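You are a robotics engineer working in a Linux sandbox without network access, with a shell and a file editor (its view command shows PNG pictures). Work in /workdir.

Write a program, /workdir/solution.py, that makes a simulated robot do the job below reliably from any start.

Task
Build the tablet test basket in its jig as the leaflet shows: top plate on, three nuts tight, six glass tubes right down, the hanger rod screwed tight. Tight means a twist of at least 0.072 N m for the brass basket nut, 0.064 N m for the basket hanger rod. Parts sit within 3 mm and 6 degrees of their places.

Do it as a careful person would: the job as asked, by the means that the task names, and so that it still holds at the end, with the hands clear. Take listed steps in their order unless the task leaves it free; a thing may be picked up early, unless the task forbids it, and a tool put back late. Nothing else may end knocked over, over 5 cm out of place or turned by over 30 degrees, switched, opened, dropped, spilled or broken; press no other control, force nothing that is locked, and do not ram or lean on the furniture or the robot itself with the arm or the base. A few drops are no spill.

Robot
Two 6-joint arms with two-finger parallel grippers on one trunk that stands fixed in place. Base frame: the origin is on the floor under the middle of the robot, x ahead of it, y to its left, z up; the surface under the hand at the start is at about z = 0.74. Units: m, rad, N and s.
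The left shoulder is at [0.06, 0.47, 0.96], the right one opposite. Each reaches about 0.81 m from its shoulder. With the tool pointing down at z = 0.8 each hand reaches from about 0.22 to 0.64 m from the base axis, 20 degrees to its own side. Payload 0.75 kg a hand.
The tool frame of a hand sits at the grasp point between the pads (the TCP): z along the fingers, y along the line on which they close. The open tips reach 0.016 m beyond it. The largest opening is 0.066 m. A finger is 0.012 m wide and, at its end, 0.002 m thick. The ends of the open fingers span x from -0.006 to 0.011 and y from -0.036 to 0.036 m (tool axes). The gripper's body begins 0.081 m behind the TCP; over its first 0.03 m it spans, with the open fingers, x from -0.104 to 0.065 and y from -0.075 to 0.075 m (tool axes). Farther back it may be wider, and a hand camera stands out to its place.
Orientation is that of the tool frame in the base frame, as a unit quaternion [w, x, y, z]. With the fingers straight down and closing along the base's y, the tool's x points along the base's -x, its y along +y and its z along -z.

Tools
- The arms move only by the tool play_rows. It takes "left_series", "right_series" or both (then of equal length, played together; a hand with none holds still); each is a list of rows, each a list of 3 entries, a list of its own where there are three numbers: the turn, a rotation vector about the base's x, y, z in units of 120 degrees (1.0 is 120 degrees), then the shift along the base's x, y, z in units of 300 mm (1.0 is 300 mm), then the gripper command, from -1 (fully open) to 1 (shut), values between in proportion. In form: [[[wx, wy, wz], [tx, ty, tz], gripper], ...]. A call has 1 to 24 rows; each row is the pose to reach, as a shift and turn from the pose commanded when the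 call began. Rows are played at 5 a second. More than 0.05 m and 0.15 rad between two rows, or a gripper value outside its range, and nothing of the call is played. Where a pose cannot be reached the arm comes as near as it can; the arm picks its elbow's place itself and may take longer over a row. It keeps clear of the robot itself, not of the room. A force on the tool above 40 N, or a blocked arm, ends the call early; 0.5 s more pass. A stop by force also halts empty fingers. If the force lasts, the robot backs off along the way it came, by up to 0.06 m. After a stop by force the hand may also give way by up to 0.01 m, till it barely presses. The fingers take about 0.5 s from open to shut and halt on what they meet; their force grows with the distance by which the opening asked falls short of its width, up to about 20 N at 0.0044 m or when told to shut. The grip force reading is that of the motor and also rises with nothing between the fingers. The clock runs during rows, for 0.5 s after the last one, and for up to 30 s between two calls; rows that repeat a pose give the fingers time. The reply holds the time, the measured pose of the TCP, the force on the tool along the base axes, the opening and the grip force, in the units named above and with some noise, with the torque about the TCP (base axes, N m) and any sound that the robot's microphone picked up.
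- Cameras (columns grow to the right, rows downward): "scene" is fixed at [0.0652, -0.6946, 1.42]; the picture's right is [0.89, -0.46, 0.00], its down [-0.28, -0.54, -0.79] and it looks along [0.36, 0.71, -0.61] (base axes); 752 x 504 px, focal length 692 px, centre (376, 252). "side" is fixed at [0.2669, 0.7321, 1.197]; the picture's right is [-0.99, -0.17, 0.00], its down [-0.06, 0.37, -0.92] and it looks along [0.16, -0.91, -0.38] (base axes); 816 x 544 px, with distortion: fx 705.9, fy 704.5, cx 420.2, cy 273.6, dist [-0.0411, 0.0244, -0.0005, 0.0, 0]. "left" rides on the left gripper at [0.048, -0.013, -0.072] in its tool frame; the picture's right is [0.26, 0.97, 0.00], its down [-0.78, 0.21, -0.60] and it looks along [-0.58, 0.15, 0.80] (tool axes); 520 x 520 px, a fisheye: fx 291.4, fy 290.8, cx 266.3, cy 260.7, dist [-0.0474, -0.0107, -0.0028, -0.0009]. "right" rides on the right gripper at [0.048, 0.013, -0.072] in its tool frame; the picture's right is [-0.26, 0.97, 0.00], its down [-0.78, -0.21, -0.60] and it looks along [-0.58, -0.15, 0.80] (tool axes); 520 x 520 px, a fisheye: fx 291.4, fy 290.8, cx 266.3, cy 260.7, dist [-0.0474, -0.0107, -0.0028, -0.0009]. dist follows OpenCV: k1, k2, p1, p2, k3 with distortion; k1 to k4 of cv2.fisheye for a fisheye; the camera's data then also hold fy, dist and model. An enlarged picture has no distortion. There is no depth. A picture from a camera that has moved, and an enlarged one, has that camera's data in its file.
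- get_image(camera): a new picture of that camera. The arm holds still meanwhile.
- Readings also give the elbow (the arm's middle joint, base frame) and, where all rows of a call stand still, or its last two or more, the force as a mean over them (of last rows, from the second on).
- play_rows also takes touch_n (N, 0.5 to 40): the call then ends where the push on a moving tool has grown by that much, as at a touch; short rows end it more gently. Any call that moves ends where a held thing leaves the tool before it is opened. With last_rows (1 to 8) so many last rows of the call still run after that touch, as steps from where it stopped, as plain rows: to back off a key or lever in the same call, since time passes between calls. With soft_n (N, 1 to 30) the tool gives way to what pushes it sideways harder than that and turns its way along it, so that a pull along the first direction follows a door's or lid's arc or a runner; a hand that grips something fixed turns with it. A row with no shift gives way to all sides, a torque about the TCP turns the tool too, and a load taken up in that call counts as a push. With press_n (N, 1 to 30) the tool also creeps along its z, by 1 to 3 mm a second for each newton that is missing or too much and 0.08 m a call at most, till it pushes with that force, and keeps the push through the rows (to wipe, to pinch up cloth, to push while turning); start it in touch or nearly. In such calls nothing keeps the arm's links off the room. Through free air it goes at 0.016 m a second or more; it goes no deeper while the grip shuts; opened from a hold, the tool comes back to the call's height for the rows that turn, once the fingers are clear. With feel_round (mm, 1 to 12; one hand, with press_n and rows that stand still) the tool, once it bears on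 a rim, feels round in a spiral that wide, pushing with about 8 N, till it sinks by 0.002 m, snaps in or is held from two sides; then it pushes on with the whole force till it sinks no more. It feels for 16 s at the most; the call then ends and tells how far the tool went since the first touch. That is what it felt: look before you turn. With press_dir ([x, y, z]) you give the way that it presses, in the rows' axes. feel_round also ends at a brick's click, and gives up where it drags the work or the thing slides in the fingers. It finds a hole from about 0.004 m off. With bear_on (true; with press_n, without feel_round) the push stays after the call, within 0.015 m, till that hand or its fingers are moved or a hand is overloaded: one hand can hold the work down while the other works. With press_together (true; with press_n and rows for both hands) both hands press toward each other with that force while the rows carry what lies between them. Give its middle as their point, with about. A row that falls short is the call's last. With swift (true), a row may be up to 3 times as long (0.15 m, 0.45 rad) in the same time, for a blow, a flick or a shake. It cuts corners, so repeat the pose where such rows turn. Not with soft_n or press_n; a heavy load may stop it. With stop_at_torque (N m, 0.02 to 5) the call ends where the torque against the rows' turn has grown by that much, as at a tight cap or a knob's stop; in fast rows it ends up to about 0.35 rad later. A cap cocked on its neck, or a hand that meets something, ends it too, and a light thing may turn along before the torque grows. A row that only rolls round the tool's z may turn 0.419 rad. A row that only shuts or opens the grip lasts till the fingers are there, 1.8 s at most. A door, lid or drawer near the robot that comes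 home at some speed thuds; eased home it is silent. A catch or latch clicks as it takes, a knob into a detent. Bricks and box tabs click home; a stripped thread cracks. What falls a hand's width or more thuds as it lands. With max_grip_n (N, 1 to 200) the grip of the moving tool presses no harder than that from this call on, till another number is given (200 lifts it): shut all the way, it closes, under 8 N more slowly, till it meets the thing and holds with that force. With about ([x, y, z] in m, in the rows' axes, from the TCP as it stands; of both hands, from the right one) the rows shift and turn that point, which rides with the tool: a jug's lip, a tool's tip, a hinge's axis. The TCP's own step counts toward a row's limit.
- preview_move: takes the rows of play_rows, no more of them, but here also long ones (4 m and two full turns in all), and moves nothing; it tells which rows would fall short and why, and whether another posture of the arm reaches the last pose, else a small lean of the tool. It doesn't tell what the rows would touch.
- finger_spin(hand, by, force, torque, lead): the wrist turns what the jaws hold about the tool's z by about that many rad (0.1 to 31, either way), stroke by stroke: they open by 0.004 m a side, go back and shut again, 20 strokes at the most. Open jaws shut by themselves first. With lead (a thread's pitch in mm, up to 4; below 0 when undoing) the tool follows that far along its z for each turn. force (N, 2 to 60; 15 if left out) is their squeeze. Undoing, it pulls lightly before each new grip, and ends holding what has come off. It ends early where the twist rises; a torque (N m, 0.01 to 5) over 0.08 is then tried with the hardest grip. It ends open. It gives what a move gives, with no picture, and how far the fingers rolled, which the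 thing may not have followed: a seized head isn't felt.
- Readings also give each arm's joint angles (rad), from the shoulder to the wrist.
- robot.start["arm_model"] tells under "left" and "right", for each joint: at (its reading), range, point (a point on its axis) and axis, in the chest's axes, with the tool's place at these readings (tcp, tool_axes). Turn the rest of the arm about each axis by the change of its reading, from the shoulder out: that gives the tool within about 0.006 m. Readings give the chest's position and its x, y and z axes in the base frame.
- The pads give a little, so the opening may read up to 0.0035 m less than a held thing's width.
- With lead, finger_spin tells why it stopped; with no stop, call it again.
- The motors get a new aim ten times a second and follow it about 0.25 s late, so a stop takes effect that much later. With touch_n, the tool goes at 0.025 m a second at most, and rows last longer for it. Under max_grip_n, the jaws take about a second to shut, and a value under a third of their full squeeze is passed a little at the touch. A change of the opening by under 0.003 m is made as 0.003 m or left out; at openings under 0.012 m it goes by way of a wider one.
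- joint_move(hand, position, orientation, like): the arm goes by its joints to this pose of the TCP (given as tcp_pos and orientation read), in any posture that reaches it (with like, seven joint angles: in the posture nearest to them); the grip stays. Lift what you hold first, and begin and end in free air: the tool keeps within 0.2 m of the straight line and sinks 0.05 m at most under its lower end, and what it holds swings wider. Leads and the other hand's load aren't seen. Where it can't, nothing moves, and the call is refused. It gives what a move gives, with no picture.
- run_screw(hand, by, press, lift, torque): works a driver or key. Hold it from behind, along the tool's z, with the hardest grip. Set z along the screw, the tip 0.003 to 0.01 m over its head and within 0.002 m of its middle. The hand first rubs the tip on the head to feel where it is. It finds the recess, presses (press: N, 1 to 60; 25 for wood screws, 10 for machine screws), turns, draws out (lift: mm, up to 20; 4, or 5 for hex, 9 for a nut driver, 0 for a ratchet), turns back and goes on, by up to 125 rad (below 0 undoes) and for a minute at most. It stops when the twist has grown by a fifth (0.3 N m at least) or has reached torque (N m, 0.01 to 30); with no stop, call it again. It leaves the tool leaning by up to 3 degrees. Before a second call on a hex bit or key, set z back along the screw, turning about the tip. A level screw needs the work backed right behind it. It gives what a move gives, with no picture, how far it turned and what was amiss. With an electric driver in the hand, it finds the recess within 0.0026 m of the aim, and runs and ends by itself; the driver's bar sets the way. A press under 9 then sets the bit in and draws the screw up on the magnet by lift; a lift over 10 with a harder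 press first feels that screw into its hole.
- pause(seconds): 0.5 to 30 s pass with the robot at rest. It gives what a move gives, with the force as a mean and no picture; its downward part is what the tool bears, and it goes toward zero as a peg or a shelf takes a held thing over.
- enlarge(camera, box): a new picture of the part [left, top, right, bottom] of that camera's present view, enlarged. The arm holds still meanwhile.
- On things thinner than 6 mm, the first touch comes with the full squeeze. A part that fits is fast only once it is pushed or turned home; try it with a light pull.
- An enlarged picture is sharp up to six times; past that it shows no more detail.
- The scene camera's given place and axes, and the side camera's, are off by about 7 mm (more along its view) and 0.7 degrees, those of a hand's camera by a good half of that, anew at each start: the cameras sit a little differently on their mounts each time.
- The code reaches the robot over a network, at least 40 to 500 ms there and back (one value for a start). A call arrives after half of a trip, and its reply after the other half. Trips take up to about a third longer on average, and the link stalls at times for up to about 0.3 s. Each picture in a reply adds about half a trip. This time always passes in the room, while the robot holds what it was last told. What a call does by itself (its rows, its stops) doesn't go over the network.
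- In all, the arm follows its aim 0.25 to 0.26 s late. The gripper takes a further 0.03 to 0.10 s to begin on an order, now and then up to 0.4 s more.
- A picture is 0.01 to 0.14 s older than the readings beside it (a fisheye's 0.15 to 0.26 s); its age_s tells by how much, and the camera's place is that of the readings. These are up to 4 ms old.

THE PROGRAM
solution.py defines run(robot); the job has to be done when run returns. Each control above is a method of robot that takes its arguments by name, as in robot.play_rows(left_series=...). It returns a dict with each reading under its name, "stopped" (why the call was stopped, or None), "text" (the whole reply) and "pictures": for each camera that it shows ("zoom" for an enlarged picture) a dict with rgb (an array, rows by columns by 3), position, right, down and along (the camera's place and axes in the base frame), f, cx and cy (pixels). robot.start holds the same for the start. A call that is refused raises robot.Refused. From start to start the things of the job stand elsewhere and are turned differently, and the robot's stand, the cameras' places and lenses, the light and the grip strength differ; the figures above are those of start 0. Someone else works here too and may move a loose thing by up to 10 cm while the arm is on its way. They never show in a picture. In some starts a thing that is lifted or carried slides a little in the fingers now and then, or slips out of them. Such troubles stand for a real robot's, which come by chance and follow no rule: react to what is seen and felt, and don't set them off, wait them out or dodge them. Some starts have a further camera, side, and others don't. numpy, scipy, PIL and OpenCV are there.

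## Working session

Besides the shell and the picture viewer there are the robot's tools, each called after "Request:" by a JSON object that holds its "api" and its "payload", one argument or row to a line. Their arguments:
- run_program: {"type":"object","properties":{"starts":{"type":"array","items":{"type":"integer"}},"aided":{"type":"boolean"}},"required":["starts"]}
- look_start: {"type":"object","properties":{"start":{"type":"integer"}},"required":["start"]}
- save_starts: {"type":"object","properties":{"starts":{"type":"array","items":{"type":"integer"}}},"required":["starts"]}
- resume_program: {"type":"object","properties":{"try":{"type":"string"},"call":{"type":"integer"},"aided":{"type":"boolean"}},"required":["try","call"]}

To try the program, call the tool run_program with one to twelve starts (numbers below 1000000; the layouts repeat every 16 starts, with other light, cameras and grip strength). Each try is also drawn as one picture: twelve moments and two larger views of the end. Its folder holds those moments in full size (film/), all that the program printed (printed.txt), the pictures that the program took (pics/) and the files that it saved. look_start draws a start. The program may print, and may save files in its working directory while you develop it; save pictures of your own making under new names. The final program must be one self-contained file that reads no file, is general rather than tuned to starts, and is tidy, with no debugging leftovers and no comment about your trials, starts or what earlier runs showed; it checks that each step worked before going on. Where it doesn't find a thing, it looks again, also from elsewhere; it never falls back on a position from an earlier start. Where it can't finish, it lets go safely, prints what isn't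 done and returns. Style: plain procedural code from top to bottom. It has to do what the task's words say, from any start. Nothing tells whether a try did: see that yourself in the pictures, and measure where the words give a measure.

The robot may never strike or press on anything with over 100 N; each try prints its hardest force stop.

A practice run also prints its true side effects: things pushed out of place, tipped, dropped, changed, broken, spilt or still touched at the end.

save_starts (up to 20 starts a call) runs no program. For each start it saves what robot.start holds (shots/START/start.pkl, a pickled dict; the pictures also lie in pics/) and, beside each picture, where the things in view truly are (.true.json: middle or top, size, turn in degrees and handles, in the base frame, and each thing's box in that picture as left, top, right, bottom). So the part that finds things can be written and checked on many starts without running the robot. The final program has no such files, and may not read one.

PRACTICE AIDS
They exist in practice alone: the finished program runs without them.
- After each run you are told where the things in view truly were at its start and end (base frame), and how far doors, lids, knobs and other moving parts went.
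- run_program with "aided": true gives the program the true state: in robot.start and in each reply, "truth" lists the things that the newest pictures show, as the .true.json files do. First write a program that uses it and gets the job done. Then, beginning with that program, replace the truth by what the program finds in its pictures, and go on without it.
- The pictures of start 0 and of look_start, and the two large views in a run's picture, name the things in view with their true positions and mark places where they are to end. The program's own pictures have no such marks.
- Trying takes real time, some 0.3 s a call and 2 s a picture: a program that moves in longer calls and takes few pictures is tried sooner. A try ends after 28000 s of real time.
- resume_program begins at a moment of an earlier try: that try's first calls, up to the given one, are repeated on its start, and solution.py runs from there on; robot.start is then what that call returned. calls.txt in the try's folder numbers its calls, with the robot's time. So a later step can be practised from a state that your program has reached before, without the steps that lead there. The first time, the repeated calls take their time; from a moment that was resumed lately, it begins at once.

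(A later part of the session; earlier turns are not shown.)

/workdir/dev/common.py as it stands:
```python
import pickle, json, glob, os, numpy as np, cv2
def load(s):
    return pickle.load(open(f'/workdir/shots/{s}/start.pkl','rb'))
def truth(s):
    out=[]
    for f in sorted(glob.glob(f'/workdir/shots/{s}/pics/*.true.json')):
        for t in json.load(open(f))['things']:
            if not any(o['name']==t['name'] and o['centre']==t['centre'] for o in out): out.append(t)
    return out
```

View /workdir/start0/pics/000_scene.png

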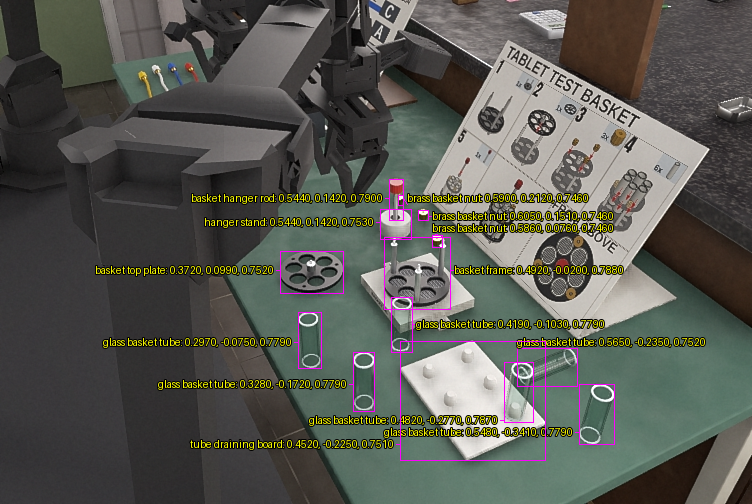

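```bash
cd /workdir; python3 -c "
import sys; sys.path.insert(0,'dev')
from common import *
for t in truth(0): print(t)
"; ls runs runs/007_start1 runs/007_start1/pics runs/005_start5/pics runs/003_start0/pics; python3 - <<'E'
import sys; sys.path.insert(0,'/workdir/dev')
from common import *
for s in range(16):
    print(s, ' '.join('%s(%.2f,%.2f,%.3f)'%(t['name'].split()[-1][:4],*t['centre']) for t in truth(s)))
E
```

```text
{'name': 'basket top plate', 'centre': [0.372, 0.099, 0.752], 'size': [0.098, 0.097, 0.024], 'yaw': -99.0, 'tilt': 0, 'foot_top_z': [0.74, 0.764], 'box': [194, 137, 265, 203]}
{'name': 'glass basket tube', 'centre': [0.297, -0.075, 0.779], 'size': [0.024, 0.024, 0.078], 'yaw': -32.0, 'tilt': 0, 'foot_top_z': [0.74, 0.817], 'box': [89, 91, 136, 124]}
{'name': 'glass basket tube', 'centre': [0.328, -0.172, 0.779], 'size': [0.024, 0.024, 0.078], 'yaw': 83.0, 'tilt': 0, 'foot_top_z': [0.74, 0.817], 'box': [34, 108, 80, 144]}
{'name': 'glass basket tube', 'centre': [0.548, -0.341, 0.779], 'size': [0.024, 0.024, 0.078], 'yaw': 119.0, 'tilt': 0, 'foot_top_z': [0.74, 0.817]}
{'name': 'glass basket tube', 'centre': [0.419, -0.103, 0.779], 'size': [0.024, 0.024, 0.078], 'yaw': -3.0, 'tilt': 0, 'foot_top_z': [0.74, 0.817], 'box': [71, 166, 110, 200]}
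{'name': 'glass basket tube', 'centre': [0.565, -0.235, 0.752], 'size': [0.024, 0.024, 0.078], 'yaw': -91.0, 'tilt': 90, 'foot_top_z': [0.736, 0.769]}
{'name': 'glass basket tube', 'centre': [0.482, -0.277, 0.787], 'size': [0.024, 0.024, 0.078], 'yaw': -90.0, 'tilt': 0, 'foot_top_z': [0.748, 0.825], 'box': [1, 190, 33, 222]}
{'name': 'brass basket nut', 'centre': [0.605, 0.151, 0.746], 'size': [0.015, 0.015, 0.013], 'yaw': 25.0, 'tilt': 0, 'foot_top_z': [0.74, 0.753]}
{'name': 'brass basket nut', 'centre': [0.59, 0.212, 0.746], 'size': [0.015, 0.015, 0.013], 'yaw': 140.0, 'tilt': 0, 'foot_top_z': [0.74, 0.753], 'box': [258, 289, 268, 300]}
{'name': 'brass basket nut', 'centre': [0.586, 0.076, 0.746], 'size': [0.015, 0.015, 0.013], 'yaw': 34.0, 'tilt': 0, 'foot_top_z': [0.74, 0.753], 'box': [187, 274, 195, 285]}
{'name': 'basket hanger rod', 'centre': [0.544, 0.142, 0.79], 'size': [0.022, 0.022, 0.09], 'yaw': 98.0, 'tilt': 0, 'foot_top_z': [0.745, 0.835], 'box': [222, 273, 237, 312]}
{'name': 'tube draining board', 'centre': [0.452, -0.225, 0.751], 'size': [0.16, 0.116, 0.023], 'yaw': -90.0, 'tilt': 0, 'foot_top_z': [0.74, 0.763], 'box': [8, 128, 92, 216]}
{'name': 'basket frame', 'centre': [0.492, -0.02, 0.788], 'size': [0.098, 0.098, 0.084], 'yaw': -90.0, 'tilt': 0, 'foot_top_z': [0.746, 0.831], 'box': [142, 213, 170, 257]}
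{'name': 'hanger stand', 'centre': [0.544, 0.142, 0.753], 'size': [0.052, 0.052, 0.026], 'yaw': -82.0, 'tilt': 0, 'foot_top_z': [0.74, 0.766], 'box': [216, 255, 247, 288]}
runs:
002_start0
003_start0
004_start0
005_start12
005_start5
005_start7
006_start5
007_start1
007_start11
007_start4
007_start7
008_start0
008_start1
008_start4
008_start5
009_start5
010_start5
011_start5

runs/003_start0/pics:
000_left.json
000_left.png
000_right.json
000_right.png
000_scene.json
000_scene.png
000_side.json
000_side.png
001_zoom.json
001_zoom.png
002_zoom.json
002_zoom.png
003_zoom.json
003_zoom.png
004_zoom.json
004_zoom.png
005_zoom.json
005_zoom.png
006_zoom.json
006_zoom.png
007_zoom.json
007_zoom.png
008_zoom.json
008_zoom.png
009_zoom.json
009_zoom.png
010_zoom.json
010_zoom.png
011_zoom.json
011_zoom.png

runs/005_start5/pics:
000_left.json
000_left.png
000_right.json
000_right.png
000_scene.json
000_scene.png
000_side.json
000_side.png
005_left.json
005_left.png
007_left.json
007_left.png
009_left.json
009_left.png
012_left.json
012_left.png
014_left.json
014_left.png
016_left.json
016_left.png
019_left.json
019_left.png
021_left.json
021_left.png
023_left.json
023_left.png
026_left.json
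026_left.png
028_left.json
028_left.png
030_left.json
030_left.png
033_left.json
033_left.png
035_left.json
035_left.png
039_right.json
039_right.png
041_right.json
041_right.png
043_right.json
043_right.png
046_right.json
046_right.png
048_right.json
048_right.png
051_right.json
051_right.png
053_right.json
053_right.png
055_right.json
055_right.png
057_right.json
057_right.png
060_right.json
060_right.png
062_right.json
062_right.png
065_right.json
065_right.png
067_right.json
067_right.png
069_right.json
069_right.png

runs/007_start1:
calls.txt
film
film.png
log.pkl
pics
printed.txt
solution.py

runs/007_start1/pics:
000_left.json
000_left.png
000_right.json
000_right.png
000_scene.json
000_scene.png
000_side.json
000_side.png
003_zoom.json
003_zoom.png
004_zoom.json
004_zoom.png
008_zoom.json
008_zoom.png
011_zoom.json
011_zoom.png
013_zoom.json
013_zoom.png
015_zoom.json
015_zoom.png
018_zoom.json
018_zoom.png
020_zoom.json
020_zoom.png
024_zoom.json
024_zoom.png
025_zoom.json
025_zoom.png
026_zoom.json
026_zoom.png
027_zoom.json
027_zoom.png
029_zoom.json
029_zoom.png
031_zoom.json
031_zoom.png
032_zoom.json
032_zoom.png
033_zoom.json
033_zoom.png
037_left.json
037_left.png
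038_zoom.json
038_zoom.png
040_left.json
040_left.png
041_zoom.json
041_zoom.png
043_left.json
043_left.png
044_zoom.json
044_zoom.png
047_left.json
047_left.png
048_zoom.json
048_zoom.png
050_left.json
050_left.png
051_zoom.json
051_zoom.png
0 plat(0.37,0.10,0.752) tube(0.30,-0.07,0.779) tube(0.33,-0.17,0.779) tube(0.55,-0.34,0.779) tube(0.42,-0.10,0.779) tube(0.56,-0.23,0.752) tube(0.48,-0.28,0.787) nut(0.60,0.15,0.746) nut(0.59,0.21,0.746) nut(0.59,0.08,0.746) rod(0.54,0.14,0.790) boar(0.45,-0.23,0.751) fram(0.49,-0.02,0.788) stan(0.54,0.14,0.753)
1 plat(0.34,0.34,0.752) tube(0.39,0.04,0.761) tube(0.38,-0.08,0.787) tube(0.29,-0.07,0.779) tube(0.34,0.11,0.779) tube(0.42,-0.08,0.787) tube(0.42,-0.14,0.787) nut(0.37,0.51,0.746) nut(0.43,0.33,0.746) nut(0.45,0.30,0.746) rod(0.57,0.34,0.790) boar(0.41,-0.09,0.751) fram(0.44,0.13,0.788) leaf(0.70,0.03,0.873) stan(0.57,0.34,0.753) plug(0.37,0.60,0.747)
2 plat(0.34,0.29,0.752) tube(0.30,0.02,0.779) tube(0.33,-0.10,0.787) tube(0.29,-0.22,0.752) tube(0.34,0.07,0.779) tube(0.39,-0.10,0.787) tube(0.47,-0.14,0.779) nut(0.40,0.44,0.746) nut(0.44,0.25,0.746) nut(0.54,0.20,0.746) rod(0.53,0.31,0.790) boar(0.36,-0.10,0.751) fram(0.44,0.13,0.788) stan(0.53,0.31,0.753) leaf(0.70,0.20,0.873) plug(0.37,0.60,0.747)
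3 plat(0.35,0.22,0.752) tube(0.29,0.05,0.787) tube(0.31,-0.01,0.787) tube(0.30,-0.06,0.787) tube(0.54,0.01,0.779) tube(0.37,-0.02,0.787) tube(0.61,-0.15,0.779) nut(0.52,0.41,0.746) nut(0.55,0.28,0.746) nut(0.45,0.36,0.746) rod(0.59,0.34,0.790) boar(0.34,-0.01,0.751) fram(0.49,0.13,0.788) stan(0.59,0.34,0.753) leaf(0.74,0.12,0.873)
4 plat(0.36,0.25,0.752) tube(0.27,0.06,0.779) tube(0.33,-0.13,0.787) tube(0.30,-0.17,0.787) tube(0.49,-0.01,0.779) tube(0.47,-0.15,0.752) tube(0.38,-0.19,0.787) nut(0.48,0.35,0.746) nut(0.57,0.32,0.746) nut(0.49,0.19,0.746) rod(0.49,0.24,0.790) boar(0.36,-0.13,0.751) fram(0.44,0.08,0.788) stan(0.49,0.24,0.753) leaf(0.67,-0.02,0.873) plug(0.37,0.56,0.747)
5 plat(0.29,0.22,0.752) tube(0.28,-0.10,0.787) tube(0.28,-0.16,0.787) tube(0.29,-0.21,0.787) tube(0.48,0.06,0.779) tube(0.47,-0.14,0.779) tube(0.35,-0.20,0.787) nut(0.45,0.42,0.746) nut(0.39,0.30,0.746) nut(0.28,0.11,0.746) rod(0.46,0.19,0.790) fram(0.39,0.08,0.788) boar(0.31,-0.15,0.751) leaf(0.63,-0.02,0.873) stan(0.46,0.19,0.753) plug(0.32,0.56,0.747)
6 plat(0.37,0.32,0.752) tube(0.42,0.03,0.787) tube(0.37,0.03,0.779) tube(0.36,-0.05,0.779) tube(0.57,0.07,0.779) tube(0.48,-0.03,0.787) tube(0.62,-0.07,0.779) nut(0.46,0.35,0.746) nut(0.61,0.29,0.746) nut(0.54,0.27,0.746) rod(0.55,0.35,0.790) boar(0.45,-0.03,0.751) fram(0.49,0.18,0.788) stan(0.55,0.35,0.753) plug(0.42,0.66,0.747) plug(0.30,0.65,0.747)
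7 plat(0.36,0.11,0.752) tube(0.32,-0.20,0.787) tube(0.31,-0.26,0.787) tube(0.36,-0.39,0.779) tube(0.54,-0.16,0.779) tube(0.36,-0.23,0.787) tube(0.38,-0.28,0.787) nut(0.48,0.27,0.746) nut(0.49,0.20,0.746) nut(0.48,0.07,0.746) rod(0.56,-0.02,0.790) fram(0.44,-0.07,0.788) stan(0.56,-0.02,0.753) plug(0.37,0.41,0.747) plug(0.33,0.42,0.747) leaf(0.71,0.01,0.873)
8 plat(0.28,0.27,0.752) tube(0.33,-0.07,0.787) tube(0.32,-0.12,0.787) tube(0.32,-0.17,0.787) tube(0.44,0.00,0.779) tube(0.40,-0.14,0.787) tube(0.47,-0.19,0.779) nut(0.45,0.28,0.746) nut(0.49,0.14,0.746) nut(0.43,0.18,0.746) rod(0.55,0.26,0.790) stan(0.55,0.26,0.753) boar(0.35,-0.12,0.751) fram(0.39,0.08,0.788) plug(0.32,0.56,0.747) leaf(0.64,-0.01,0.873)
9 plat(0.35,0.13,0.752) tube(0.49,-0.18,0.787) tube(0.48,-0.22,0.787) tube(0.37,-0.20,0.779) tube(0.48,-0.11,0.757) tube(0.56,-0.23,0.787) tube(0.53,-0.27,0.787) nut(0.48,0.33,0.746) nut(0.61,0.14,0.746) nut(0.59,0.10,0.746) rod(0.59,0.24,0.790) fram(0.49,0.03,0.788) boar(0.51,-0.22,0.751) stan(0.59,0.24,0.753)
10 plat(0.38,0.35,0.752) tube(0.30,0.04,0.779) tube(0.44,-0.06,0.787) tube(0.45,-0.20,0.779) tube(0.53,0.08,0.753) tube(0.50,-0.06,0.787) tube(0.46,-0.14,0.787) nut(0.51,0.46,0.746) nut(0.44,0.25,0.746) nut(0.54,0.23,0.746) rod(0.53,0.34,0.790) fram(0.44,0.13,0.788) boar(0.47,-0.06,0.751) stan(0.53,0.34,0.753) leaf(0.69,0.26,0.873)
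11 plat(0.31,0.23,0.752) tube(0.32,0.05,0.779) tube(0.39,0.00,0.779) tube(0.31,-0.07,0.779) tube(0.49,0.04,0.779) tube(0.45,-0.12,0.787) tube(0.45,-0.17,0.787) nut(0.42,0.36,0.746) nut(0.48,0.30,0.746) nut(0.55,0.26,0.746) rod(0.55,0.33,0.790) boar(0.42,-0.12,0.751) fram(0.44,0.13,0.788) stan(0.55,0.33,0.753) leaf(0.69,0.05,0.873) plug(0.37,0.60,0.747)
12 plat(0.34,0.19,0.752) tube(0.35,-0.10,0.787) tube(0.35,-0.15,0.787) tube(0.37,-0.28,0.779) tube(0.50,-0.07,0.779) tube(0.41,-0.15,0.787) tube(0.51,-0.22,0.779) nut(0.35,0.32,0.746) nut(0.56,0.14,0.746) nut(0.55,0.08,0.746) rod(0.58,0.20,0.790) fram(0.44,0.03,0.788) boar(0.38,-0.15,0.751) stan(0.58,0.20,0.753) leaf(0.71,-0.06,0.873) plug(0.25,0.50,0.747)
13 plat(0.36,0.07,0.752) tube(0.31,-0.03,0.779) tube(0.35,-0.10,0.779) tube(0.59,-0.33,0.787) tube(0.57,-0.12,0.779) tube(0.58,-0.26,0.787) tube(0.63,-0.29,0.787) nut(0.49,0.30,0.746) nut(0.39,0.18,0.746) nut(0.44,0.10,0.746) rod(0.58,0.15,0.790) fram(0.49,-0.02,0.788) stan(0.58,0.15,0.753)
14 plat(0.36,0.27,0.752) tube(0.34,-0.12,0.787) tube(0.39,-0.16,0.787) tube(0.33,-0.24,0.752) tube(0.54,-0.04,0.779) tube(0.44,-0.11,0.787) tube(0.65,-0.17,0.779) nut(0.48,0.39,0.746) nut(0.47,0.23,0.746) nut(0.40,0.15,0.746) rod(0.57,0.29,0.790) boar(0.39,-0.14,0.751) fram(0.49,0.08,0.788) stan(0.57,0.29,0.753) plug(0.42,0.56,0.747) plug(0.38,0.57,0.747)
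15 plat(0.31,0.31,0.752) tube(0.34,0.00,0.779) tube(0.37,-0.17,0.787) tube(0.29,-0.23,0.779) tube(0.43,-0.04,0.779) tube(0.43,-0.15,0.787) tube(0.44,-0.20,0.787) nut(0.43,0.40,0.746) nut(0.42,0.21,0.746) nut(0.33,0.11,0.746) rod(0.56,0.29,0.790) fram(0.44,0.08,0.788) boar(0.40,-0.16,0.751) stan(0.56,0.29,0.753)
```

```bash
cd /workdir/dev; cat mont.py; ls ../runs/007_start1/pics/*.png | wc -l; ls ../runs/007_start1/pics/*.png | xargs -n1 basename | tr '\n' ' '; python3 mont.py m.png 4 480 ../runs/007_start1/pics/{008_zoom,011_zoom,024_zoom,026_zoom,037_left,038_zoom,040_left,041_zoom,043_left,044_zoom,047_left,048_zoom}.png; cat ../runs/007_start1/solution.py | tail -50
```

```text
import sys,cv2,numpy as np
def montage(ims,cols=3,h=520,labels=None):
    out=[]
    for k,i in enumerate(ims):
        i=cv2.resize(i,(int(i.shape[1]*h/i.shape[0]),h),interpolation=cv2.INTER_AREA if i.shape[0]>h else cv2.INTER_CUBIC).copy()
        if labels: cv2.putText(i,labels[k],(5,18),0,0.55,(0,255,255),1,cv2.LINE_AA)
        out.append(i)
    rows=[np.hstack(out[k:k+cols]) for k in range(0,len(out),cols)]
    w=max(r.shape[1] for r in rows)
    return np.vstack([np.pad(r,((0,0),(0,w-r.shape[1]),(0,0))) for r in rows])
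if __name__=='__main__':
    cols=int(sys.argv[2]); h=int(sys.argv[3]); fs=sys.argv[4:]
    cv2.imwrite(sys.argv[1],montage([cv2.imread(f) for f in fs],cols,h,[f.split('/')[-1][:-4] for f in fs]))
30
000_left.png 000_right.png 000_scene.png 000_side.png 003_zoom.png 004_zoom.png 008_zoom.png 011_zoom.png 013_zoom.png 015_zoom.png 018_zoom.png 020_zoom.png 024_zoom.png 025_zoom.png 026_zoom.png 027_zoom.png 029_zoom.png 031_zoom.png 032_zoom.png 033_zoom.png 037_left.png 038_zoom.png 040_left.png 041_zoom.png 043_left.png 044_zoom.png 047_left.png 048_zoom.png 050_left.png 051_zoom.png         r=call(robot,'play_rows',tag,**{h+'_series':rows},**kw)
        if 'out of reach' in r['text'] or 'short' in r['text']: print(r['text'])
    return r
def go(robot,h,p,R,g=None,step=0.04,hold=0,tag='',**kw):
    a=S[h]; p=np.array(p,float)
    w=Rot.from_matrix(R@a['R'].T).as_rotvec(); w0=a['p']-L3*a['R'][:,2]; w1=p-L3*R[:,2]
    n=int(max(1,np.ceil(np.linalg.norm(p-a['p'])/step),np.ceil(np.linalg.norm(w)/0.12)))
    poses=[]
    for i in range(1,n+1):
        Ri=Rot.from_rotvec(w*i/n).as_matrix()@a['R']
        poses.append((a['p']+(p-a['p'])*i/n,Ri))
        wr=poses[-1][0]-L3*Ri[:,2]-SH[h]; d=np.linalg.norm(wr)
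        if d>0.602: poses[-1]=(poses[-1][0]-wr*(1-0.602/d),Ri)
    return rows_to(robot,h,poses+[poses[-1]]*hold,g,tag,**kw)
def jmove(robot,h,p,R):
    q=Rot.from_matrix(R).as_quat()
    S[h]['p']=np.array(p,float); S[h]['R']=R
    return call(robot,'joint_move',hand=h,position=list(map(float,p)),orientation=[float(q[3]),float(q[0]),float(q[1]),float(q[2])])
def aim(yaw,tilt,roll=0.0): return Rz(yaw)@Ry(-tilt)@np.diag([-1.,1,-1])@Rz(roll)
def thing(r,name): return [t for t in r['truth'] if t['name']==name]
PARK={'left':np.array([0.30,0.42,1.03]),'right':np.array([0.30,-0.42,1.03])}
def box_at(c,P,half):
    d=np.array([c['right'],c['down'],c['along']])@(np.array(P)-c['position'])
    u=c['f']*d[0]/d[2]+c['cx']; v=c['f']*d[1]/d[2]+c['cy']; r=half*c['f']/d[2]; H,W=c['rgb'].shape[:2]
    return [int(max(u-r,0)),int(max(v-r,0)),int(min(u+r,W)),int(min(v+r,H))]
def run(robot):
    init(robot)
    F=np.array(thing(robot.start,'basket frame')[0]['centre'])
    for h in ('left','right'):
        r=jmove(robot,h,PARK[h],down())
    for cam in('scene','side'):
        call(robot,'enlarge','jig',camera=cam,box=box_at(robot.start['pictures'][cam],F,0.09))
    h='left' if F[1]>0 else 'right'
    v=F-SH[h]; az=np.arctan2(v[1],v[0])
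    go(robot,h,F+[0,0,0.15],aim(az,0.0))
    for roll in(-2.0,-1.2,-0.4,0.4,1.2,2.0):
        go(robot,h,F+[0,0,0.15],aim(az,0.0,roll),hold=2)
        call(robot,'enlarge','roll',camera=h,box=[140,10,400,270])
    p=np.array([0.36,F[1]+0.1*np.sign(F[1]),0.90])
    for yaw in(0,-1.57*np.sign(F[1])):
        go(robot,h,p,aim(yaw,0.0),hold=2)
        for cam in('scene','side'):
            call(robot,'enlarge','hand',camera=cam,box=box_at(robot.start['pictures'][cam],p+[0,0,0.08],0.14))
            call(robot,'enlarge','tips',camera=cam,box=box_at(robot.start['pictures'][cam],p+[0,0,0.0],0.055))
    go(robot,h,[0.30,F[1]+0.15*np.sign(F[1]),0.87],aim(0,0),hold=2)
    for g in(-1,-0.5,0,0.3,0.55):
        r=rows_to(robot,h,[(S[h]['p'],S[h]['R'])]*4,g=g); show(h,r)
        call(robot,'get_image','finger',camera=h)
        call(robot,'enlarge','finger',camera=h,box=[130,110,400,380])
    dump(robot)
```

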